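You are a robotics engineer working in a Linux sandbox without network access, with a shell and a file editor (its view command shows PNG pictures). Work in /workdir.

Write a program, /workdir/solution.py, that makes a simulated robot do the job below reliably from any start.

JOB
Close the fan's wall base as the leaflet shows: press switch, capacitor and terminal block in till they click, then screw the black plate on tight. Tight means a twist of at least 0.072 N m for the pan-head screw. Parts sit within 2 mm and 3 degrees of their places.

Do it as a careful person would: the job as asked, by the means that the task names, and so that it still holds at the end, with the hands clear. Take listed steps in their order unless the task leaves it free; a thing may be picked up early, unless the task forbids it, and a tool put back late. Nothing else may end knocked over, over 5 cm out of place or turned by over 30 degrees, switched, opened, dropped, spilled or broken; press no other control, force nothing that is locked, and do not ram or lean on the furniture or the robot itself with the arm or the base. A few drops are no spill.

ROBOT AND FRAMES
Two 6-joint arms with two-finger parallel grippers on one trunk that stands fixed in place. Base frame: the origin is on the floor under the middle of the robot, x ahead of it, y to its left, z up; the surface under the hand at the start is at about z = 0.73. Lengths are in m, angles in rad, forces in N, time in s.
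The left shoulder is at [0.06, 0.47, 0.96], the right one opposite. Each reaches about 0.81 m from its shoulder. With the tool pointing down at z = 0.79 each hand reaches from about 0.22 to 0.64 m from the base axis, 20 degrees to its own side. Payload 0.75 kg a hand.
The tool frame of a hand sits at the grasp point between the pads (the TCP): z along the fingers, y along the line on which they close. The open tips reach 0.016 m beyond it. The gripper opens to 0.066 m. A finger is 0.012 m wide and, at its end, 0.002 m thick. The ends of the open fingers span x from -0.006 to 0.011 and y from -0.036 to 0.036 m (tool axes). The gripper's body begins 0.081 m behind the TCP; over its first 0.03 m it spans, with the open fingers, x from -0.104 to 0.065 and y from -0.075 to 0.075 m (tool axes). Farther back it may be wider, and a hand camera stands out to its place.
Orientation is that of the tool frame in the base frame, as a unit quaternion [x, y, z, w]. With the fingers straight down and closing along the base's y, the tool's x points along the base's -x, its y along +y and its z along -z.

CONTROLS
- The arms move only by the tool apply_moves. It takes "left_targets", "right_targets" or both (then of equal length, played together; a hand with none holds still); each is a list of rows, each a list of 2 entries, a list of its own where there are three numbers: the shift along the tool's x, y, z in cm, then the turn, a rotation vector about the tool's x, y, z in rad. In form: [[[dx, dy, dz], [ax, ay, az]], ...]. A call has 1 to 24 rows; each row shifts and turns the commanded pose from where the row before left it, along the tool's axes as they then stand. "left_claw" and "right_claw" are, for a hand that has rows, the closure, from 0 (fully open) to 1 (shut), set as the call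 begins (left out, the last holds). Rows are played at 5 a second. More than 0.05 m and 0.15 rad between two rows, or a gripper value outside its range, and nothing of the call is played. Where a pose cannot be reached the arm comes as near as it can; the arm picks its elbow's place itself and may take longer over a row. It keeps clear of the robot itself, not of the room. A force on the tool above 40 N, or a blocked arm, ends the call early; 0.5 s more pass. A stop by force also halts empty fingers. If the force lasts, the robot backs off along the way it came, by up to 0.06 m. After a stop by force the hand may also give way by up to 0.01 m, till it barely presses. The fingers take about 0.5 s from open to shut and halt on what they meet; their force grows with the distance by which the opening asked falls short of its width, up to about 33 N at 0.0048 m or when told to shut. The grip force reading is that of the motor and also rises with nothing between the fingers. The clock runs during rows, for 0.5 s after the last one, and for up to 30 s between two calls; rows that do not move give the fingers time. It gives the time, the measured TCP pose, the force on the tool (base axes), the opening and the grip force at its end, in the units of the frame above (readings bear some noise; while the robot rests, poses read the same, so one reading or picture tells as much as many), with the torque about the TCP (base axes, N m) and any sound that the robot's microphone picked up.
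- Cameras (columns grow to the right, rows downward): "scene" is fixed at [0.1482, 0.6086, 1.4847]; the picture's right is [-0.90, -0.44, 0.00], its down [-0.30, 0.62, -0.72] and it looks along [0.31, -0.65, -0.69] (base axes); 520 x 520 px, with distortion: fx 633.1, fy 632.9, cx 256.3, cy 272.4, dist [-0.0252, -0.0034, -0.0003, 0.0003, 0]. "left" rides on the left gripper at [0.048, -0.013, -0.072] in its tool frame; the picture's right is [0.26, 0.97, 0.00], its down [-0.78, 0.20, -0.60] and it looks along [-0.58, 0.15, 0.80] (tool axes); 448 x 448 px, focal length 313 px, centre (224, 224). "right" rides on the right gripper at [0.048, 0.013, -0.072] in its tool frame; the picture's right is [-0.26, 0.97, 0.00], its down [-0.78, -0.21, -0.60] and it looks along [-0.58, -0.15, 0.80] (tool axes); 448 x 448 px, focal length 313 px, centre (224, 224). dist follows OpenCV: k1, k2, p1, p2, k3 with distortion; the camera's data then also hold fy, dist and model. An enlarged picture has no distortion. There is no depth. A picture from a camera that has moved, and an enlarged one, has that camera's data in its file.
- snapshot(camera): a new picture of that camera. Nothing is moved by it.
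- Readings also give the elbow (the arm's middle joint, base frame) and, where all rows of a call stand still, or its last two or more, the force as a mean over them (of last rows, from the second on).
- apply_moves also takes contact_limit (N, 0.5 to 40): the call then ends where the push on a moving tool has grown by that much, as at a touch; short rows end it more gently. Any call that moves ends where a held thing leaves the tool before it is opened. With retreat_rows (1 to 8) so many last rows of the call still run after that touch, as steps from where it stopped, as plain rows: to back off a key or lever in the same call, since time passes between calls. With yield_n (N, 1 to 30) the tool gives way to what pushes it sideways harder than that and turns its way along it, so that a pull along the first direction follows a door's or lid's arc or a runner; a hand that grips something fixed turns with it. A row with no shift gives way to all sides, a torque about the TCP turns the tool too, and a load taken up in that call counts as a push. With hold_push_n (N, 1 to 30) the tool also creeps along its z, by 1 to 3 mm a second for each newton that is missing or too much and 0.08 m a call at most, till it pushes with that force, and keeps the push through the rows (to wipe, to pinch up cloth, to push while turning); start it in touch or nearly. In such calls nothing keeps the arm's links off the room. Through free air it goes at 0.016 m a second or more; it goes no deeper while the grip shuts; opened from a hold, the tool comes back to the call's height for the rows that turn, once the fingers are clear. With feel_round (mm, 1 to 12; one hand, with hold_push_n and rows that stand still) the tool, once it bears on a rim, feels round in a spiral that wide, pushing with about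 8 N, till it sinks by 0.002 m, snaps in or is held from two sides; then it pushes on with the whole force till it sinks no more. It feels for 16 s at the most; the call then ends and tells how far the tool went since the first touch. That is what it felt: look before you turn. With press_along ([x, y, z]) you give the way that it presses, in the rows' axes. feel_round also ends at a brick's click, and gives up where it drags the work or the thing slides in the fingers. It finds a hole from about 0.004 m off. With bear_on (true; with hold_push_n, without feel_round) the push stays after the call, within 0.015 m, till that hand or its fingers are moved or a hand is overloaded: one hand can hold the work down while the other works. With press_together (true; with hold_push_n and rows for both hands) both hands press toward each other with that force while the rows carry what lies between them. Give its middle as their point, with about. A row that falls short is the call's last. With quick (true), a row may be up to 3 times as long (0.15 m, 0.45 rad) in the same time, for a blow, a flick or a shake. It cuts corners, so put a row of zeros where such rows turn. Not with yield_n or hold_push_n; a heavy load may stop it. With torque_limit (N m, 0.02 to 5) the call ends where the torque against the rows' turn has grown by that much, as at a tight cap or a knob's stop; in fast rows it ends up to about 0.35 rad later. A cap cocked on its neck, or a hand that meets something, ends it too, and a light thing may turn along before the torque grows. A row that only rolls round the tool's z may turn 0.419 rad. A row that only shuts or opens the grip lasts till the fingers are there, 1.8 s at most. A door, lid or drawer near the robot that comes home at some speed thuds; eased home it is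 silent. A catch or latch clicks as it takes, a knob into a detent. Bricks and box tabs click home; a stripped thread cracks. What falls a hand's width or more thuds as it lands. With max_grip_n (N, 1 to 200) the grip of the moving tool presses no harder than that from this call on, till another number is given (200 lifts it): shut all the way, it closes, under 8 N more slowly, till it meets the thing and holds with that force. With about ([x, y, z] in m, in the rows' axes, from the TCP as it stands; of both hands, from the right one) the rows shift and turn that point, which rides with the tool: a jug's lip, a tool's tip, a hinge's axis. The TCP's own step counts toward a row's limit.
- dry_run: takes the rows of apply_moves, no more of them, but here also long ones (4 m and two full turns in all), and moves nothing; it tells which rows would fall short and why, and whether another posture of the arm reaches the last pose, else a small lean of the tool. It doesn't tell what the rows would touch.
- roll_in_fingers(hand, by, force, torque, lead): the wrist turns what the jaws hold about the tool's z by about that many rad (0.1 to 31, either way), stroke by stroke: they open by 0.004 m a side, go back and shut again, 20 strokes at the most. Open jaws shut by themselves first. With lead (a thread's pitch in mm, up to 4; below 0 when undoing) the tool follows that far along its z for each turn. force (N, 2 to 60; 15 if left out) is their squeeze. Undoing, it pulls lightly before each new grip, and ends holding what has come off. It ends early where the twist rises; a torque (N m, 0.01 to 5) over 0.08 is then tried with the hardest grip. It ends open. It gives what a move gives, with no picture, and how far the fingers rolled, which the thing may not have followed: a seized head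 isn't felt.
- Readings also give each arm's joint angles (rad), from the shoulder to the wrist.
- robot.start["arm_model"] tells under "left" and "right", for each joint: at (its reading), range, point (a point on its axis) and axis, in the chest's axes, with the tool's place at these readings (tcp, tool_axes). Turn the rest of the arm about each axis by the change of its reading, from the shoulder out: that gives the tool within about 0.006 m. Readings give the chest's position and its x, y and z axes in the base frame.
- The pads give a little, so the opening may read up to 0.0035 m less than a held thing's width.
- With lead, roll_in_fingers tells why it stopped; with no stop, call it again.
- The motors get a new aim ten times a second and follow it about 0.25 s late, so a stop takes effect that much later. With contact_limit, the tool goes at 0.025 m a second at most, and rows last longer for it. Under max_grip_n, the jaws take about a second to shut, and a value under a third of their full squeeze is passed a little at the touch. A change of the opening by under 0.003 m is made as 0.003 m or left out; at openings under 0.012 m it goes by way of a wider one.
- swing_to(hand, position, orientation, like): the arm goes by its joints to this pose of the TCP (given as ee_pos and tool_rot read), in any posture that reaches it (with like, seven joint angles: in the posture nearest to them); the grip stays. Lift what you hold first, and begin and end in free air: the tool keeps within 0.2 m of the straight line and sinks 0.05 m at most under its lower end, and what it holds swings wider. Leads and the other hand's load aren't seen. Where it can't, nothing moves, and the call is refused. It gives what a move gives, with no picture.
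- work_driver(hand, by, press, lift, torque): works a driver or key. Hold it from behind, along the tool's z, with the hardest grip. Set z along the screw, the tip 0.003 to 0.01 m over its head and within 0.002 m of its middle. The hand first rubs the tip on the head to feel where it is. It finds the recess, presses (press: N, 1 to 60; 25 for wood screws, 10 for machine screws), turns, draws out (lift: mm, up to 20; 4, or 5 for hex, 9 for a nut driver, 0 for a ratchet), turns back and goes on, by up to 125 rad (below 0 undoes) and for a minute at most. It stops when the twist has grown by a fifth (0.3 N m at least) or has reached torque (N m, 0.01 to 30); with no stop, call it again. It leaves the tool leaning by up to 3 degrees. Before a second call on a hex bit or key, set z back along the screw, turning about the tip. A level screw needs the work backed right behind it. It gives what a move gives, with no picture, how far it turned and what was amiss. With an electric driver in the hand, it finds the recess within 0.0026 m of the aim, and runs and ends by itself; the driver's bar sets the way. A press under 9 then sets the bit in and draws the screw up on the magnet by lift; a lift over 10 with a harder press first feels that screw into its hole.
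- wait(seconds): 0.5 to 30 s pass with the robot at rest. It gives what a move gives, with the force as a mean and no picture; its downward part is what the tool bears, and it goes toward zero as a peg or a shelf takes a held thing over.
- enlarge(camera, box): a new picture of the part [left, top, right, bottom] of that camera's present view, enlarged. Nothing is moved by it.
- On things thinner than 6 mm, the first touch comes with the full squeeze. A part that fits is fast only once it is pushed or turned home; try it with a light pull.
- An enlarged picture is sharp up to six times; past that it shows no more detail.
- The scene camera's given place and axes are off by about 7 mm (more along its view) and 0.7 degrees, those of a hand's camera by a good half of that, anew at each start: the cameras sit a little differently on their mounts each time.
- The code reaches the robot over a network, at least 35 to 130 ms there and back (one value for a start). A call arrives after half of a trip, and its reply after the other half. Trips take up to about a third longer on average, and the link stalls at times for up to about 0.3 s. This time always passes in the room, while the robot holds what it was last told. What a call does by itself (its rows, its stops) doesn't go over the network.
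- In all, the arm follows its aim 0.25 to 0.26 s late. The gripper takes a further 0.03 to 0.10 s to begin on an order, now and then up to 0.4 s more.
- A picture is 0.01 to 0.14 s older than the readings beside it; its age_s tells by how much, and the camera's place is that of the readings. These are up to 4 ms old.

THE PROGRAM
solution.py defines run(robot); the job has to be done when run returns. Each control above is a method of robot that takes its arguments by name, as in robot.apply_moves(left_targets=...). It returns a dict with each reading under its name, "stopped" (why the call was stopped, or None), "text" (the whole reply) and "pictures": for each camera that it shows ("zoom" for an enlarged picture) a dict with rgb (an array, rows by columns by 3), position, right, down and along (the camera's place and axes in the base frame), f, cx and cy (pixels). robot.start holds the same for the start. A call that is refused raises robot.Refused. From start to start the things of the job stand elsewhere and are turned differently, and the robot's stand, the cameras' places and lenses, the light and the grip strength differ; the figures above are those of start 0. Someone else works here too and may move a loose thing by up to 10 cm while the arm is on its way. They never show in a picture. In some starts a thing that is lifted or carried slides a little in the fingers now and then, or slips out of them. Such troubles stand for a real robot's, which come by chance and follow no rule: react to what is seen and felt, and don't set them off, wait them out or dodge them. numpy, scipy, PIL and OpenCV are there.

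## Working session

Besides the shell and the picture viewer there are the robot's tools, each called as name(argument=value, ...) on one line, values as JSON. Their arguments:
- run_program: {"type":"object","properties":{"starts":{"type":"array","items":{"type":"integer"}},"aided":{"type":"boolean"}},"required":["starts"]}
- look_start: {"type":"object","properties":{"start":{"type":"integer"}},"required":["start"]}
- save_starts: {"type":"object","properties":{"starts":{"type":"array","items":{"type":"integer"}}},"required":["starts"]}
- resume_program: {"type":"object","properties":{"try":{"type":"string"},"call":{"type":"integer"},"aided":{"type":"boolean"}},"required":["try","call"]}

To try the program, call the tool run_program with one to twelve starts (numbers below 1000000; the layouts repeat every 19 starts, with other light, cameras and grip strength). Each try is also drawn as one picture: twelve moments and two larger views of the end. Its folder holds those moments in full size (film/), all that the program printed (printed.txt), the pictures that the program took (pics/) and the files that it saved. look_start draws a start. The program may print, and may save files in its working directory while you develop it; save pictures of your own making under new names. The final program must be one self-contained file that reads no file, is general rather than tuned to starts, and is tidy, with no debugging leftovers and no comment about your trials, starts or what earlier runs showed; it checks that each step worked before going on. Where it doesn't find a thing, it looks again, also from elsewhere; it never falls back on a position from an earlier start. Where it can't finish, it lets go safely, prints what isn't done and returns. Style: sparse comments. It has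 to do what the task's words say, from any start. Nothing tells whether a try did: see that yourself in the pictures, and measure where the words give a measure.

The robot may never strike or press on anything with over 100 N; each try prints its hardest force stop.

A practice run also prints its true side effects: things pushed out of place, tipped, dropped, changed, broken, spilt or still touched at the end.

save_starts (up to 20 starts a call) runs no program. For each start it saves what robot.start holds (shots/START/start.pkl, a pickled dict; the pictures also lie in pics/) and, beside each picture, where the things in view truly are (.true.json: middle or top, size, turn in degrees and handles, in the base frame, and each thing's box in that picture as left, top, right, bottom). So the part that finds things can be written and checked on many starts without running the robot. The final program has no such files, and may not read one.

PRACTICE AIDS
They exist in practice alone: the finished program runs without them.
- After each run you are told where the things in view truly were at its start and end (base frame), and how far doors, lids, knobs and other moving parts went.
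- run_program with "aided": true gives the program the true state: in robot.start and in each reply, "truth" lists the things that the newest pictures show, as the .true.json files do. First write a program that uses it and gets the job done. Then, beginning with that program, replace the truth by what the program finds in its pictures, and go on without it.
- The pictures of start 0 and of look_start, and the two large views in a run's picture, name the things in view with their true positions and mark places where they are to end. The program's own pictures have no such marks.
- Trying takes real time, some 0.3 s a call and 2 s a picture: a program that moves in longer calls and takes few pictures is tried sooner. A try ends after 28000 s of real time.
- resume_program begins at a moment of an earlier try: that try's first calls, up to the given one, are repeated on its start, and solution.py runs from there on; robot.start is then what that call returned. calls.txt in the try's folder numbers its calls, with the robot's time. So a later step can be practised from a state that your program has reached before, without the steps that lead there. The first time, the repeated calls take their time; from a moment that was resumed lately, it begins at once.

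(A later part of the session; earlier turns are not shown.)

```bash
cd /workdir && ls -l --time-style=full-iso runs/036_start12 | awk '{print $7,$9}' | head -30; cut -c1-220 runs/036_start12/out.txt | grep -v "^register\|^blobs" | sed -n '230,420p'
```

```text
 
00:00:00.000000000 calls.txt
18:57:49.149805743 film
00:00:00.000000000 film.png
18:57:13.741804250 log.pkl
18:24:26.366457324 log00.pkl
18:26:01.979347602 log01.pkl
18:26:18.572171540 log02.pkl
18:36:20.853751405 log03.pkl
18:39:32.931726330 log04.pkl
18:41:48.249765214 log05.pkl
18:43:08.928473673 log06.pkl
18:53:20.441794410 log07.pkl
18:57:13.741804250 out.txt
18:57:04.491416283 pics
18:57:05.461803901 printed.txt
18:24:26.366205184 s01.ck
18:26:01.979086422 s02.ck
18:26:18.571738550 s03.ck
18:36:20.803762989 s04.ck
18:39:32.931250860 s05.ck
18:41:48.249279256 s06.ck
18:43:08.928043972 s07.ck
18:53:20.430146392 s08.ck
18:22:42.551934340 solution.py
hold doubtful 0.50
hold [ 0.35 35.56 -0.  ] [-3.19  2.65  6.76] share 0.74 gap 15.2
bring slack 0.14 ends 7.0 rest 43.1
locate screw [509.98 327.5  746.87] [ 0.25 -0.96  0.1 ] share 0.41 score 0.26 sure inf <screw 10mm tilt 78>
locate screw [510.08 325.94 736.09] [ 0.14 -0.98  0.14] share 0.36 score 0.24 sure inf <screw 11mm tilt 78>
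locate screw [391.38 192.21 742.73] [ 0.68 -0.71  0.2 ] share 0.64 score 0.38 sure inf <screw 7mm tilt 78>
grounded 0.466 -0.069
plan screw direct -1.00 chosen 0.48 here 1.00 last 0.99 lean 12 [0.5  0.32 0.74 1.36 0.   0.  ]
pregrasp [-0.2   0.51  0.12] share 0.97
grip 7.8 of 9.0 [-0.55  2.17  0.84]
hold doubtful 0.58
hold [ -0.05 -14.02  -0.29] [-1.77  0.29  5.32] share 0.80 gap 7.8
hold [-0.21  1.31  0.56] [ 1.43  0.15 -1.16] share 0.69 gap 7.8
bring slack 0.52 ends 7.3 rest 47.2
locate screw [499.85 322.72 741.06] [-0.08 -0.95  0.3 ] share 0.70 score 0.42 sure inf <screw 7mm tilt 78>
grounded 5.67 -2.358
plan screw direct 0.97 chosen 0.97 here 1.00 last 0.99 lean 37 None
pregrasp [-0.1  -1.65 -0.84] share 0.84
grip 7.8 of 9.0 [1.28 0.44 0.05]
hold [-0.42 -1.1  -0.38] [-0.53 -0.27 -0.24] share 1.00 gap 7.8
hold [-0.08  3.58 -0.14] [-0.88 -0.06  1.81] share 0.81 gap 7.8
bring slack 0.23 ends 6.1 rest 30.6
hole [1.33 0.57 0.09] [ 0.82  0.29 -0.5 ] score 0.51 share 0.88
hole [-1.98 -1.03  0.18] [ 0.44  0.76 -0.48] score 0.47 share 0.67
side [-0.65  0.14  2.15] believed [-0.17  0.45  2.98] [ 0.01 -0.08  1.  ] share 0.50
in [-2.24 -0.99 -3.25] [-1.54 -0.67 -3.65] [ 0.08 -0.01  1.  ] share 0.65
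hole [-1.46 -0.68  0.11] [ 0.89  0.33 -0.33] score 0.59 share 0.71
hole [-1.44 -0.41  0.22] [ 0.42  0.76 -0.5 ] score 0.55 share 0.79
side [ 2.36  0.8  12.53] believed [ 2.15  2.87 14.07] [0.01 0.08 1.  ] share 0.57
in [ 1.46 -2.85 -1.51] [ 1.37 -1.42 -0.46] [-0.02  0.23  0.97] share 0.50
hole [1.38 1.05 0.23] [ 0.81  0.29 -0.51] score 0.49 share 0.92
hole [-1.82  0.03  0.16] [ 0.43  0.74 -0.51] score 0.53 share 0.88
side [2.52 1.39 6.67] believed [1.39 1.3  7.57] [-0.05 -0.16  0.99] share 0.65
hole [-3.01 -0.6   0.25] [ 0.88  0.33 -0.33] score 0.58 share 0.71
hole [-1.39  0.3   0.06] [ 0.43  0.75 -0.5 ] score 0.52 share 0.92
side [ 3.29 -0.16 14.34] believed [ 3.14  2.79 15.96] [0.05 0.14 0.99] share 0.52
in [ 0.58 -2.31 -2.88] [ 0.4  -1.06 -2.96] [0.08 0.26 0.96] share 0.41
hole [3.17 0.37 0.12] [ 0.81  0.3  -0.5 ] score 0.49 share 1.00
hole [-1.74 -0.8   0.18] [ 0.44  0.75 -0.5 ] score 0.52 share 0.79
side [-1.76 -1.36  8.94] believed [-3.29 -1.27 10.25] [-0.08 -0.05  1.  ] share 0.70
in [ 0.73 -1.88 -0.46] [ 1.05 -1.67  0.28] [-0.08 -0.05  1.  ] share 0.31
TROUBLE putting in screw 1 : the screw does not go into its hole call 805
locate screw [502.45 319.19 745.53] [-0.   -0.03  1.  ] share 0.63 score 0.38 sure inf <screw 7mm tilt 0>
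grounded 55.626 -1.725
plan screw direct 0.99 chosen 0.99 here 1.00 last 0.99 lean 23 None
pregrasp [-0.63  1.6  -0.06] share 0.84
grip 7.8 of 9.0 [-0.17  0.33 -0.11]
hold [-1.08 -7.46  0.84] [ 0.73  0.07 -0.16] share 0.77 gap 7.8
TROUBLE putting in screw 1 : a place is beyond the left arm's reach call 840
locate screw [500.51 317.57 745.52] [ 0.04 -0.    1.  ] share 0.41 score 0.31 sure inf <screw 23mm tilt 78>
locate screw [500.51 317.57 745.52] [ 0.04 -0.    1.  ] share 0.31 score 0.24 sure inf <screw 23mm tilt 78>
locate screw [503.66 370.63 740.32] [-0.12  0.97  0.19] share 0.61 score 0.41 sure inf <screw 6mm tilt 78>
grounded 1.092 -2.48
plan screw direct 0.96 chosen 0.96 here 1.00 last 0.99 lean 38 None
pregrasp [-0.31  0.36 -0.28] share 0.75
grip 7.8 of 9.0 [-0.49 -0.71 -0.34]
hold [ 0.13 -0.25 -0.04] [-0.56 -0.17  1.2 ] share 0.87 gap 7.8
hold [-0.06 -0.    0.21] [ 0.   -0.01  0.02] share 0.82 gap 7.8
bring slack 0.26 ends 3.8 rest 19.5
hole [ 0.84 -0.74  0.05] [ 0.67  0.55 -0.51] score 0.47 share 0.92
hole [-0.84 -1.92 -0.03] [ 0.13  0.75 -0.65] score 0.35 share 0.88
side [0.96 0.87 4.63] believed [-0.13  1.13  4.39] [-0.02 -0.05  1.  ] share 0.57
in [ 1.99 -2.41  1.1 ] [ 2.88 -2.6   0.92] [-0.02 -0.04  1.  ] share 0.73
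hole [-1.28 -1.99 -0.03] [ 0.66  0.56 -0.5 ] score 0.50 share 0.88
hole [-0.86 -2.18  0.12] [ 0.12  0.76 -0.64] score 0.39 share 0.83
side [ 3.47  0.69 13.72] believed [ 2.58  0.72 14.38] [-0.   -0.01  1.  ] share 0.55
in [ 0.75 -1.15 -3.15] [ 0.44 -0.17 -3.87] [0.   0.15 0.99] share 0.60
stands [0.88 0.26 1.8 ] [-0.03 -0.02  1.  ] share 0.95
=== DONE 7 putting in screw 1 cpu 21 plate [422, 29, 796] y-93 t0; block [425, 90, 763] y177 t0; capacitor [422, 35, 772] y86 t2; block [419, -19, 771] y87 t0; screw [520, 330, 742] y13 t78; screw [529, 82, 733] y-80 t78
checkpoint s08 call 925 time 1733.8
=== STEP 8 putting in screw 2 call 925 time 1733.8
locate screw [331.46 190.73 739.55] [0.07 0.99 0.07] share 0.27 score 0.18 sure inf <nothing>
notice screw [429.46  82.05 795.35] share 0.43 score 0.29 body 0.12 <nothing>
notice screw [430.14  91.61 795.35] share 0.55 score 0.32 body 0.11 <nothing>
notice screw [430.31  94.02 795.35] share 0.49 score 0.31 body 0.12 <nothing>
notice screw [429.97  89.21 795.35] share 0.46 score 0.31 body 0.12 <nothing>
notice screw [431.29 114.27 795.35] share 0.63 score 0.31 body 0.11 <nothing>
notice screw [430.48  96.44 795.35] share 0.49 score 0.28 body 0.13 <nothing>
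notice screw [430.65  98.86 795.35] share 0.46 score 0.29 body 0.12 <nothing>
notice screw [430.83 101.29 795.35] share 0.53 score 0.29 body 0.12 <nothing>
notice screw [351.51 105.55 796.35] share 0.47 score 0.40 body 0.66 <nothing>
notice screw [402.93 154.5  795.35] share 0.78 score 0.35 body 0.00 <nothing>
notice screw [405.61 119.11 795.35] share 0.48 score 0.32 body 0.08 <nothing>
notice screw [431.   103.72 795.35] share 0.53 score 0.29 body 0.12 <nothing>
notice screw [403.99 152.44 796.35] share 0.62 score 0.35 body 0.37 <nothing>
notice screw [386.85 148.18 794.35] share 0.48 score 0.33 body 0.45 <nothing>
notice screw [356.64   5.13 795.35] share 0.51 score 0.41 body 0.27 <nothing>
notice screw [373.8  140.36 794.35] share 0.44 score 0.36 body 0.32 <nothing>
notice screw [348.61  91.71 796.35] share 0.43 score 0.34 body 0.29 <nothing>
notice screw [350.59 100.41 788.35] share 0.45 score 0.34 body 0.26 <nothing>
notice screw [355.19  20.8  796.35] share 0.53 score 0.39 body 0.27 <nothing>
notice screw [353.66  33.29 796.35] share 0.58 score 0.36 body 0.26 <nothing>
notice screw [353.02  41.03 796.35] share 0.53 score 0.37 body 0.26 <nothing>
notice screw [355.53  16.96 795.35] share 0.46 score 0.34 body 0.63 <nothing>
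notice screw [353.67  35.08 796.35] share 0.35 score 0.27 body 0.14 <nothing>
notice screw [348.76  91.41 795.35] share 0.38 score 0.32 body 0.52 <nothing>
notice screw [351.77  53.58 796.35] share 0.28 score 0.28 body 1.11 <nothing>
notice screw [352.78  41.65 796.35] share 0.24 score 0.27 body 0.16 <nothing>
notice screw [350.66  67.77 795.35] share 0.32 score 0.26 body 0.14 <nothing>
notice screw [526.32  79.63 735.35] share 0.74 score 0.38 body 2.21 <screw 9mm tilt 78>
notice screw [476.15 118.98 796.35] share 0.65 score 0.39 body 0.36 <nothing>
notice screw [478.93 112.89 796.35] share 0.71 score 0.37 body 0.39 <nothing>
notice screw [471.6  126.78 796.35] share 0.65 score 0.40 body 0.49 <nothing>
notice screw [481.03 104.08 796.35] share 0.52 score 0.35 body 0.00 <nothing>
notice screw [480.5  253.6  744.35] share 0.91 score 0.42 body 1.45 <screw 8mm tilt 78>
notice screw [516.48 323.17 744.35] share 0.88 score 0.39 body 1.66 <screw 8mm tilt 78>
locate screw [520.98  77.83 731.19] [0.95 0.22 0.2 ] share 0.71 score 0.45 sure inf <screw 9mm tilt 78>
grounded 0.211 -2.601
plan screw direct -1.00 chosen -0.20 here -0.52 last 0.99 lean 168 [0.5  0.38 0.74 1.36 0.   0.  ]
TROUBLE putting in screw 2 : the screw cannot be gripped where it lies call 985
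locate screw [521.15  77.88 731.49] [0.96 0.22 0.2 ] share 0.69 score 0.47 sure inf <screw 9mm tilt 78>
grounded 0.404 -2.304
plan screw direct -1.00 chosen -0.20 here -0.17 last 0.99 lean 168 [0.5  0.38 0.74 1.36 0.   0.  ]
TROUBLE putting in screw 2 : the screw cannot be gripped where it lies call 1003
locate screw [520.78  77.92 731.55] [0.95 0.22 0.21] share 0.73 score 0.48 sure inf <screw 9mm tilt 78>
grounded 0.156 -2.244
plan screw direct -1.00 chosen -0.20 here -0.10 last 0.99 lean 168 [0.5  0.38 0.74 1.36 0.   0.  ]
TROUBLE putting in screw 2 : the screw cannot be gripped where it lies call 1021
locate screw [520.98  77.86 731.36] [0.96 0.21 0.2 ] share 0.81 score 0.45 sure inf <screw 9mm tilt 78>
grounded 0.404 -2.436
plan screw direct -1.00 chosen -0.20 here -1.00 last 0.99 lean 168 [0.5  0.38 0.74 1.36 0.   0.  ]
TROUBLE putting in screw 2 : the screw cannot be gripped where it lies call 1039
locate screw [521.02  77.92 731.89] [0.95 0.21 0.21] share 0.75 score 0.48 sure inf <screw 9mm tilt 78>
grounded 0.103 -1.902
plan screw direct -1.00 chosen -0.20 here -0.15 last 0.99 lean 168 [0.5  0.38 0.74 1.36 0.   0.  ]
TROUBLE putting in screw 2 : the screw cannot be gripped where it lies call 1057
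=== FAILED 8 putting in screw 2 cpu 19 plate [422, 29, 796] y-93 t0; block [425, 90, 763] y177 t0; capacitor [422, 35, 772] y86 t2; block [419, -19, 771] y87 t0; screw [520, 330, 742] y13 t78; screw [529, 82, 733] y-80 t
twists {}
end 1062 2011.9
```

```bash
cd /workdir && cut -c1-200 runs/036_start4/out.txt | grep -v "^register\|^blobs\|^notice.*nothing\|^checkpoint\|^press \|^down" | sed -n '6,260p'
```

```text
=== DONE 0 calibrating cpu 4 plate [453, -480, 748] y-105 t0; block [535, 52, 761] y-117 t4; capacitor [549, 179, 746] y-123 t90; block [469, 218, 747] y-166 t90; screw [407, 19, 742] y-69 t78; screw 
=== STEP 1 bringing the board near call 49 time 107.8
plate spot [ 0.45 -0.48  0.68  0.01  0.   -0.26] score 0.61 share 1.00
plate [ 450.49 -480.63  684.38    0.22   -4.83 -262.71] share 0.99
off workplace [  61.95 -185.41    0.      0.      0.      1.91]
drag 0.4 0.0
gap 0.002
  short [ 14.92  -6.54   2.45   6.18 -13.   -41.64]
  then [  3.22  -4.63   1.01   7.53  -6.83 -31.94]
  short [-16.62  -1.32  -2.14 -18.91  33.99   3.06]
  then [ -1.03   1.97  -1.73 -11.44  24.92  13.44]
  short [ 18.75 -21.68  -2.37 -29.32   0.32 -38.37]
  then [ 11.39  -6.49  -1.87 -21.25  -7.36 -46.87]
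off workplace [  9.51  -7.4    0.     0.     0.   -63.83]
=== DONE 1 bringing the board near cpu 1 plate [382, -302, 748] y-108 t0; block [557, 21, 747] y-96 t90; capacitor [516, 350, 746] y-126 t90; block [439, 394, 747] y-169 t90; screw [365, 199, 742] y-7
=== STEP 2 finding the parts call 82 time 167.2
notice switch [447.54 387.81 752.85] share 0.80 score 0.33 body 3.11 <block 7mm tilt 90>
notice capacitor [520.55 347.82 751.29] share 1.00 score 0.55 body 2.00 <capacitor 4mm tilt 90>
notice screw [496.82 415.08 744.35] share 0.88 score 0.42 body 2.00 <screw 4mm tilt 78>
notice screw [524.11 405.63 744.35] share 0.88 score 0.42 body 1.57 <screw 7mm tilt 78>
notice screw [519.16 413.13 744.35] share 0.93 score 0.46 body 1.97 <screw 4mm tilt 78>
notice terminal block [563.86  14.66 743.09] share 0.69 score 0.38 body 0.84 <block 12mm tilt 90>
notice screw [541.38  16.52 735.35] share 0.43 score 0.39 body 1.97 <block 17mm tilt 90>
notice screw [287.26  16.65 735.35] share 0.97 score 0.37 body 2.11 <screw 2mm tilt 78>
notice screw [359.19 199.36 744.35] share 0.62 score 0.30 body 0.57 <screw 6mm tilt 78>
notice screw [543.48  12.22 735.35] share 0.55 score 0.39 body 1.91 <block 17mm tilt 90>
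notice terminal block [564.99  16.46 743.09] share 0.88 score 0.35 body 0.65 <block 13mm tilt 90>
notice terminal block [581.89   6.38 748.09] share 0.55 score 0.23 body 0.69 <block 17mm tilt 90>
notice terminal block [574.97   9.51 743.09] share 0.60 score 0.29 body 0.72 <block 17mm tilt 90>
=== DONE 2 finding the parts cpu 23 plate [382, -302, 748] y-108 t0; block [557, 21, 747] y-96 t90; capacitor [516, 350, 746] y-126 t90; block [439, 394, 747] y-169 t90; screw [365, 199, 742] y-72 t78
=== STEP 3 pressing in the switch call 185 time 314.2
locate switch [440.54 395.59 745.83] [ 0.06 -0.16  0.99] share 0.26 score 0.18 sure 0.09 <block 3mm tilt 90>
notice switch [429.65 398.41 752.85] share 0.35 score 0.24 body 2.96 <block 8mm tilt 90>
notice switch [519.48 335.52 769.85] share 0.35 score 0.24 body 0.15 <capacitor 25mm tilt 90>
notice switch [450.63 390.93 752.85] share 0.39 score 0.23 body 3.04 <block 8mm tilt 90>
notice switch [433.32 387.22 752.85] share 0.42 score 0.23 body 2.76 <block 8mm tilt 90>
locate switch [616.41 355.46 784.88] [-0.06  0.84 -0.54] share 0.22 score 0.13 sure 0.02 <nothing>
notice switch [533.22 360.39 743.85] share 0.49 score 0.33 body 1.02 <capacitor 7mm tilt 90>
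notice switch [463.56 391.15 752.85] share 0.73 score 0.34 body 1.71 <block 12mm tilt 90>
locate switch [445.43 392.33 738.92] [-0.23  0.96  0.12] share 0.29 score 0.19 sure 0.09 <block 10mm tilt 90>
locate switch [612.57 299.93 742.43] [ 0.92 -0.01 -0.38] share 0.24 score 0.16 sure 0.02 <nothing>
notice switch [530.51 337.08 743.85] share 0.40 score 0.26 body 0.57 <capacitor 22mm tilt 90>
locate switch [746.48 160.32 802.74] [-0.11  0.23 -0.97] share 0.18 score 0.13 sure 0.14 <nothing>
TROUBLE pressing in the switch : the switch is nowhere to be seen call 251
notice switch [529.83 334.08 743.85] share 0.34 score 0.25 body 0.57 <capacitor 23mm tilt 90>
locate switch [403.96  41.83 766.21] [-0.78  0.05 -0.62] share 0.29 score 0.23 sure 0.15 <nothing>
notice switch [561.86  28.35 743.85] share 0.90 score 0.39 body 1.20 <block 12mm tilt 90>
locate switch [565.75  16.64 747.66] [ 0.99 -0.12  0.01] share 0.59 score 0.43 sure 0.64 <block 10mm tilt 90>
grounded 1.024 0.86
plan switch direct -0.90 chosen 0.10 here 0.20 last 1.00 lean 35 [0.48 0.28 0.76 1.57 0.   0.  ]
pregrasp [ 1.69 -0.05 -0.58] share 0.74
grip 32.8 of 33.6 [ 0.29  0.27 -0.88]
hold [-0.4   1.15 -0.89] [-0.97  0.09 -0.96] share 0.74 gap 32.8
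hold [-0.57 -0.12 -0.07] [-0.01  0.11  0.02] share 0.74 gap 32.8
bring slack 0.54 ends 17.8 rest 32.2
locate switch [480.02 279.62 755.95] [-0.   -1.    0.02] share 0.71 score 0.40 sure 0.43 <block 11mm tilt 90>
grounded 1.111 0.151
plan switch direct 0.26 chosen 0.26 here 1.00 last 1.00 lean 55 None
pregrasp [-0.68  1.59  0.64] share 0.83
grip 32.8 of 33.6 [0.05 0.23 0.3 ]
hold [ 0.98 -2.13 -0.39] [-0.32 -0.18  0.51] share 0.91 gap 32.8
hold [-0.39  2.54  0.19] [ 0.47 -0.06 -0.89] share 0.81 gap 32.8
bring slack 0.41 ends 0.1 rest 5.9
lean [-0.65 62.17 35.41]
lean [-0.32 62.01 35.01]
lean [-0.26 61.69 34.62]
hold [-0.29  0.34 -0.15] [-0.06  0.06  0.2 ] share 0.91 gap 32.8
bring slack 0.40 ends 0.2 rest 6.2
lean [-0.52 61.67 34.42]
lean [-0.52 61.19 32.97]
  [400 apply_moves t=702] heard: snap
=== DONE 3 pressing in the switch cpu 32 plate [381, -301, 748] y-108 t0; block [414, 97, 763] y176 t0; capacitor [515, 351, 746] y-126 t90; block [437, 395, 747] y-169 t90; screw [363, 200, 742] y-72
=== STEP 4 pressing in the capacitor call 402 time 705.1
locate capacitor [517.63 348.07 747.18] [-0.8  0.6 -0. ] share 0.83 score 0.60 sure 0.57 <capacitor 4mm tilt 90>
grounded 3.211 1.278
plan capacitor direct 0.74 chosen 0.74 here 1.00 last 1.00 lean 50 None
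pregrasp [1.48 0.11 0.4 ] share 0.99
grip 34.8 of 35.8 [ 2.42 -1.32 -0.14]
hold [-0.23  0.12 -0.01] [-0.33 -0.   -0.31] share 1.00 gap 34.8
hold [ 0.12 -4.01  0.05] [-0.25 -0.02 -1.27] share 0.93 gap 34.8
bring slack 0.46 ends 4.9 rest 4.0
lean [-1.61  6.55 33.58]
  [452 apply_moves t=800] heard: snap
=== DONE 4 pressing in the capacitor cpu 2 plate [381, -301, 748] y-108 t0; block [413, 97, 763] y176 t0; capacitor [410, 42, 772] y85 t0; block [437, 395, 747] y-169 t90; screw [363, 200, 742] y-72 t
=== STEP 5 pressing in the terminal block call 454 time 803.4
locate terminal block [604.27 296.14 747.09] [ 0.63 -0.73 -0.26] share 0.25 score 0.29 sure 0.03 <nothing>
locate terminal block [592.4  223.73 808.47] [-0.83 -0.12 -0.54] share 0.23 score 0.18 sure 0.02 <nothing>
locate terminal block [629.7  188.46 789.77] [-0.37  0.33 -0.87] share 0.22 score 0.20 sure 0.09 <nothing>
locate terminal block [631.75 191.45 791.17] [ 0.31  0.52 -0.8 ] share 0.23 score 0.19 sure 0.01 <nothing>
locate terminal block [635.19 184.06 790.06] [-0.81 -0.17  0.57] share 0.22 score 0.19 sure 0.05 <nothing>
TROUBLE pressing in the terminal block : the terminal block is nowhere to be seen call 512
notice terminal block [444.54 391.84 752.09] share 0.90 score 0.47 body 1.12 <block 10mm tilt 90>
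locate terminal block [440.18 392.34 747.43] [-0.19  0.98  0.06] share 0.71 score 0.49 sure 0.79 <block 4mm tilt 90>
grounded 3.373 0.434
plan terminal block direct -0.90 chosen 0.44 here 1.00 last 1.00 lean 40 [ 0.48  0.28  0.76 -1.57 -0.   -0.  ]
pregrasp [-0.92 -0.38 -0.86] share 0.96
grip 20.9 of 22.0 [-0.89 -1.75  1.07]
hold [-0.51  3.38 -0.6 ] [ 0.25  0.24 -0.24] share 0.95 gap 20.9
hold [-0.72 -2.76 -0.19] [ 0.14 -0.13 -1.1 ] share 0.82 gap 20.9
bring slack 0.27 ends 13.5 rest 11.1
locate terminal block [480.53 279.28 759.83] [ 0.04  1.   -0.01] share 0.76 score 0.61 sure 0.18 <block 3mm tilt 90>
grounded 0.486 0.834
plan terminal block direct 0.88 chosen 0.88 here 1.00 last 1.00 lean 45 None
pregrasp [ 0.33 -0.45 -0.54] share 0.85
grip 15.2 of 16.0 [0.64 1.03 0.67]
hold [ 0.99 -0.33 -0.1 ] [ 0.12 -0.01 -0.72] share 0.94 gap 15.2
hold [-0.04 -0.32  0.07] [-0.22 -0.01  0.2 ] share 0.83 gap 15.2
bring slack 0.39 ends 6.9 rest 14.0
lean [ -0.65 -48.96  34.81]
lean [ -0.93 -49.53  32.  ]
  [602 apply_moves t=1098] heard: snap
=== DONE 5 pressing in the terminal block cpu 21 plate [381, -300, 748] y-108 t0; block [413, 97, 763] y176 t0; capacitor [409, 42, 772] y85 t0; block [406, -11, 771] y-94 t0; screw [363, 200, 742] y-
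=== STEP 6 laying the plate on call 604 time 1100.8
plate spot [ 0.38 -0.3   0.68  0.    0.   -0.32] score 0.55 share 0.97
plate [ 379.59 -302.5   683.17   -4.27   -4.22 -324.84] share 0.86
plate pregrasp [ 0.82 -0.98  0.5   1.94  1.18  0.74] 1.0
plate hold [-0.85 -0.17  0.01  2.   -0.13  1.65] share 1.00 gap 27.4
plate hold [-0.09  0.02 -0.04  0.18 -0.37 -1.46] share 1.00 gap 27.4
plate hover [ 1.92 -1.   13.34 -0.28  0.18  2.36]
plate low [  0.28  -0.33   5.48 -10.4    5.87   2.84]
plate lean [ 0.56  0.06  2.75 -1.4  -0.15  3.11]
plate wiggle [ 0.23 -0.96  1.1  -3.17  1.05  3.72]
plate seat [-0.19 -0.33  0.74 -1.32 -0.52  2.69] share 0.84 heights 0.6 0.9 [{'name': 'black hanger plate', 'centre': [0.409, 0.036, 0.796], 'size': [0.25, 0.129, 0.018], 'yaw': -94.0, 'tilt': 0, 'foo
=== DONE 6 laying the plate on cpu 2 plate [409, 36, 796] y-94 t0; block [413, 97, 763] y176 t0; capacitor [409, 42, 772] y85 t0; block [406, -11, 771] y-94 t0; screw [363, 200, 742] y-72 t78; screw [
=== STEP 7 putting in screw 1 call 653 time 1202.3
locate screw [493.08 415.02 743.96] [0.96 0.2  0.21] share 0.60 score 0.40 sure inf <screw 5mm tilt 78>
grounded 0.402 1.174
plan screw direct 0.95 chosen 0.95 here 1.00 last 0.99 lean 28 None
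pregrasp [ 0.29 -0.72  0.24] share 0.84
grip 7.7 of 9.0 [ 0.05 -0.57  0.18]
hold [-0.43 -0.47  0.95] [ 0.41  0.2  -0.57] share 0.94 gap 7.7
hold [-0.42 -0.04  0.71] [-0.02 -0.15  0.08] share 0.89 gap 7.7
bring slack 0.32 ends 3.9 rest 23.1
hole [-0.64  1.46  0.06] [ 0.16  0.85 -0.5 ] score 0.56 share 0.92
hole [-1.46  1.52 -0.02] [-0.43  0.74 -0.51] score 0.53 share 1.00
side [0.89 1.72 7.65] believed [0.63 1.08 7.08] [-0.02 -0.01  1.  ] share 0.50
in [ 2.71 -1.53  0.08] [ 2.71 -1.14  0.24] [-0.04  0.04  1.  ] share 0.68
hole [-0.89  1.01  0.28] [-0.16  0.93 -0.34] score 0.60 share 0.83
hole [-1.2   0.47  0.08] [-0.6   0.5  -0.63] score 0.26 share 0.92
side [0.82 2.95 7.71] believed [0.61 2.09 7.79] [0.02 0.   1.  ] share 0.66
in [ 1.51  0.07 -3.87] [ 0.76 -0.18 -4.26] [-0.14 -0.05  0.99] share 0.53
stands [ 1.23  0.61 -0.81] [0.   0.02 1.  ] share 0.51
=== DONE 7 putting in screw 1 cpu 4 plate [409, 36, 796] y-94 t0; block [413, 97, 763] y176 t0; capacitor [409, 42, 772] y85 t0; block [406, -11, 771] y-94 t0; screw [363, 200, 742] y-72 t78; screw [2
=== STEP 8 putting in screw 2 call 711 time 1313.2
locate screw [525.03 409.21 742.95] [ 0.39 -0.87  0.31] share 0.56 score 0.40 sure inf <screw 5mm tilt 78>
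grounded 5.781 -0.491
plan screw direct 0.97 chosen 0.97 here 1.00 last 0.99 lean 37 None
pregrasp [-0.78 -0.55  0.36] share 0.72
grip 7.8 of 9.0 [ 0.95 -0.38  0.52]
hold [-0.24 -2.22 -0.38] [ 0.47 -0.19 -1.67] share 0.75 gap 7.8
hold [0.03 4.   0.19] [-0.82  0.12  2.02] share 0.86 gap 7.8
bring slack 0.38 ends 5.4 rest 29.2
hole [-0.42 -1.37  0.06] [ 0.81  0.29 -0.5 ] score 0.49 share 1.00
hole [-0.06 -0.88 -0.04] [ 0.44  0.75 -0.5 ] score 0.46 share 0.83
side [-1.27  1.25  4.47] believed [-1.79  0.02  3.16] [-0.11 -0.04  0.99] share 0.52
in [-0.31 -0.61 -2.94] [ 0.5  -1.18 -3.31] [-0.04 -0.08  1.  ] share 0.43
stands [-0.07 -0.43 -0.38] [ 0.04 -0.07  1.  ] share 0.42
=== DONE 8 putting in screw 2 cpu 3 plate [409, 33, 796] y-93 t0; block [412, 94, 763] y177 t0; capacitor [410, 39, 772] y86 t0; block [407, -14, 771] y-94 t0; screw [363, 200, 742] y-72 t78; screw [2
=== STEP 9 putting in screw 3 call 751 time 1387.2
locate screw [290.21  11.59 730.65] [-0.16  0.96  0.24] share 0.75 score 0.44 sure inf <screw 4mm tilt 78>
grounded 2.072 -3.139
plan screw direct 0.89 chosen 0.89 here 1.00 last 1.00 lean 23 None
pregrasp [-0.48  1.6  -0.16] share 0.93
grip 0.0 of 9.0 [-0.5  -3.71  1.67]
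TROUBLE putting in screw 3 : the fingers did not close on the screw call 771
locate screw [300.05  21.66 745.56] [ 0.23  0.79 -0.56] share 0.11 score 0.15 sure inf <nothing>
locate screw [536.48  12.27 727.14] [ 0.21  0.98 -0.06] share 0.08 score 0.17 sure inf <nothing>
locate screw [432.47 -85.67 784.55] [-0.74 -0.67  0.  ] share 0.36 score 0.27 sure inf <nothing>
locate screw [478.24  59.13 789.71] [0.09 0.89 0.45] share 0.30 score 0.28 sure inf <nothing>
locate screw [461.8  -21.67 785.59] [ 0.21  0.96 -0.18] share 0.29 score 0.29 sure inf <nothing>
TROUBLE putting in screw 3 : the screw is nowhere to be seen call 854
notice screw [357.33 201.01 744.35] share 0.69 score 0.32 body 0.00 <screw 13mm tilt 78>
notice screw [271.97  48.41 735.35] share 0.86 score 0.41 body 2.11 <screw 4mm tilt 78>
notice screw [367.87 -77.71 796.35] share 0.46 score 0.33 body 0.64 <screw 21mm tilt 0>
locate screw [273.25  43.59 731.05] [0.11 0.97 0.23] share 0.69 score 0.45 sure inf <screw 4mm tilt 78>
grounded 1.005 -2.738
plan screw direct 0.86 chosen 0.86 here 1.00 last 1.00 lean 38 None
pregrasp [ 0.49  2.4  -0.71] share 0.98
grip 7.4 of 9.0 [-0.21 -0.34 -0.32]
hold [-0.46  0.68 -0.85] [-1.14 -0.14  0.89] share 1.00 gap 7.4
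hold [-0.35 -1.52 -0.61] [-0.92 -0.14  1.21] share 0.83 gap 7.4
bring slack 0.54 ends 6.5 rest 25.2
hole [ 1.27 -0.34  0.33] [ 0.88  0.33 -0.33] score 0.54 share 0.79
hole [1.92 0.19 0.19] [ 0.43  0.77 -0.47] score 0.46 share 0.75
side [-2.47 -2.39  3.04] believed [-0.58 -0.12  4.79] [ 0.03 -0.    1.  ] share 0.62
in [ 0.72 -2.71  0.38] [ 1.04 -2.43  0.34] [0.04 0.05 1.  ] share 0.64
hole [ 1.32 -0.12  0.15] [ 0.88  0.31 -0.35] score 0.53 share 0.83
hole [2.03 0.31 0.04] [ 0.42  0.75 -0.5 ] score 0.50 share 0.92
side [ 0.29 -0.4   9.79] believed [ 0.82  0.72 11.89] [-0.02  0.01  1.  ] share 0.66
  [994 apply_moves t=1714] stopped in row 4 (left hand): the held thing left the tool; the commanded pose is now the measured one
TROUBLE putting in screw 3 : a move was stopped: stopped in row 4 (left hand): the held thing left the tool; the commanded pose is now the measured one call 995
locate screw [484.26  98.16 790.43] [-0.11  0.98 -0.16] share 0.32 score 0.29 sure inf <nothing>
notice screw [464.44 135.11 796.35] share 0.42 score 0.35 body 0.10 <screw 22mm tilt 68>
notice screw [457.08 110.96 795.35] share 0.94 score 0.45 body 1.54 <screw 5mm tilt 68>
locate screw [457.43 115.35 793.74] [-0.06 -0.93  0.35] share 0.76 score 0.43 sure inf <screw 4mm tilt 68>
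grounded 8.479 -0.985
plan screw direct 0.94 chosen 0.94 here 1.00 last 1.00 lean 15 None
pregrasp [-0.12 -0.34 -0.67] share 0.94
grip 7.8 of 9.0 [-0.69  0.82 -1.47]
hold [-0.26  0.1   0.74] [-0.19  0.33  0.99] share 0.90 gap 7.8
hold [-0.06  0.16  0.16] [-0.06 -0.1   0.07] share 0.82 gap 7.8
bring slack 0.49 ends 2.1 rest 17.9
hole [1.21 0.42 0.11] [ 0.94  0.   -0.34] score 0.53 share 0.75
hole [1.91 1.07 0.07] [ 0.66  0.56 -0.5 ] score 0.46 share 0.88
side [-5.75 -4.96  7.92] believed [-0.28 -0.48  5.85] [-0.06 -0.01  1.  ] share 0.53
in [ 1.41 -2.24 -0.22] [ 2.57 -2.45 -0.15] [-0.04  0.1   0.99] share 0.36
hole [0.75 0.02 0.26] [ 0.82  0.32 -0.48] score 0.52 share 0.83
hole [ 1.6  -0.06 -0.05] [ 0.39  0.67 -0.64] score 0.37 share 0.75
side [5.01 4.98 7.19] believed [6.51 3.81 4.74] [ 0.04 -0.08  1.  ] share 0.58
in [ 0.59  1.05 -2.82] [ 1.01  0.58 -2.85] [-0.   -0.07  1.  ] share 0.40
hole [ 0.75 -0.29  0.17] [ 0.81  0.31 -0.49] score 0.52 share 0.83
hole [1.68 1.19 0.08] [ 0.39  0.66 -0.64] score 0.21 share 0.92
side [-2.22  1.96  6.73] believed [-0.66  2.41  2.84] [-0.03 -0.05  1.  ] share 0.61
in [ 0.19 -0.27 -1.45] [ 1.38 -0.64 -1.1 ] [ 0.06 -0.09  0.99] share 0.35
hole [ 1.34 -0.69  0.35] [ 0.81  0.3  -0.51] score 0.44 share 0.89
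hole [ 1.82 -0.57 -0.04] [ 0.38  0.66 -0.64] score 0.23 share 0.89
side [0.29 2.32 3.28] believed [2.03 1.75 1.1 ] [0.04 0.05 1.  ] share 0.56
in [ 0.2  -1.02 -2.44] [ 1.32  0.03 -2.61] [0.19 0.17 0.97] share 0.56
stands [ 0.95 -1.6  -1.1 ] [ 0.03 -0.03  1.  ] share 0.34
TROUBLE putting in screw 3 : the screw does not stand in its hole call 1155
locate screw [483.63 103.21 791.07] [-0.15  0.98  0.15] share 0.33 score 0.31 sure inf <nothing>
locate screw [485.02  88.28 783.94] [-0.02 -1.    0.07] share 0.35 score 0.32 sure inf <nothing>
locate screw [454.11 -47.78 791.69] [ 0.17  0.98 -0.14] share 0.28 score 0.27 sure inf <nothing>
locate screw [457.6  -32.1  791.21] [-0.28 -0.94 -0.19] share 0.21 score 0.28 sure inf <nothing>
notice screw [457.02 116.17 795.35] share 0.74 score 0.37 body 1.87 <screw 5mm tilt 24>
locate screw [463.08 121.49 791.95] [-0.05  0.19 -0.98] share 0.55 score 0.38 sure inf <screw 5mm tilt 24>
grounded 11.286 -3.923
plan screw direct -1.00 chosen -0.13 here 0.25 last 1.00 lean 5 [ 0.48  0.3   0.75  1.99 -0.73 -0.42]
TROUBLE putting in screw 3 : the screw cannot be gripped where it lies call 1243
=== FAILED 9 putting in screw 3 cpu 62 plate [409, 34, 796] y-93 t0; block [412, 94, 763] y177 t0; capacitor [409, 39, 772] y86 t0; block [407, -15, 771] y-94 t0; screw [363, 200, 742] y-72 t78; screw
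twists {}
end 1249 2085.3
```

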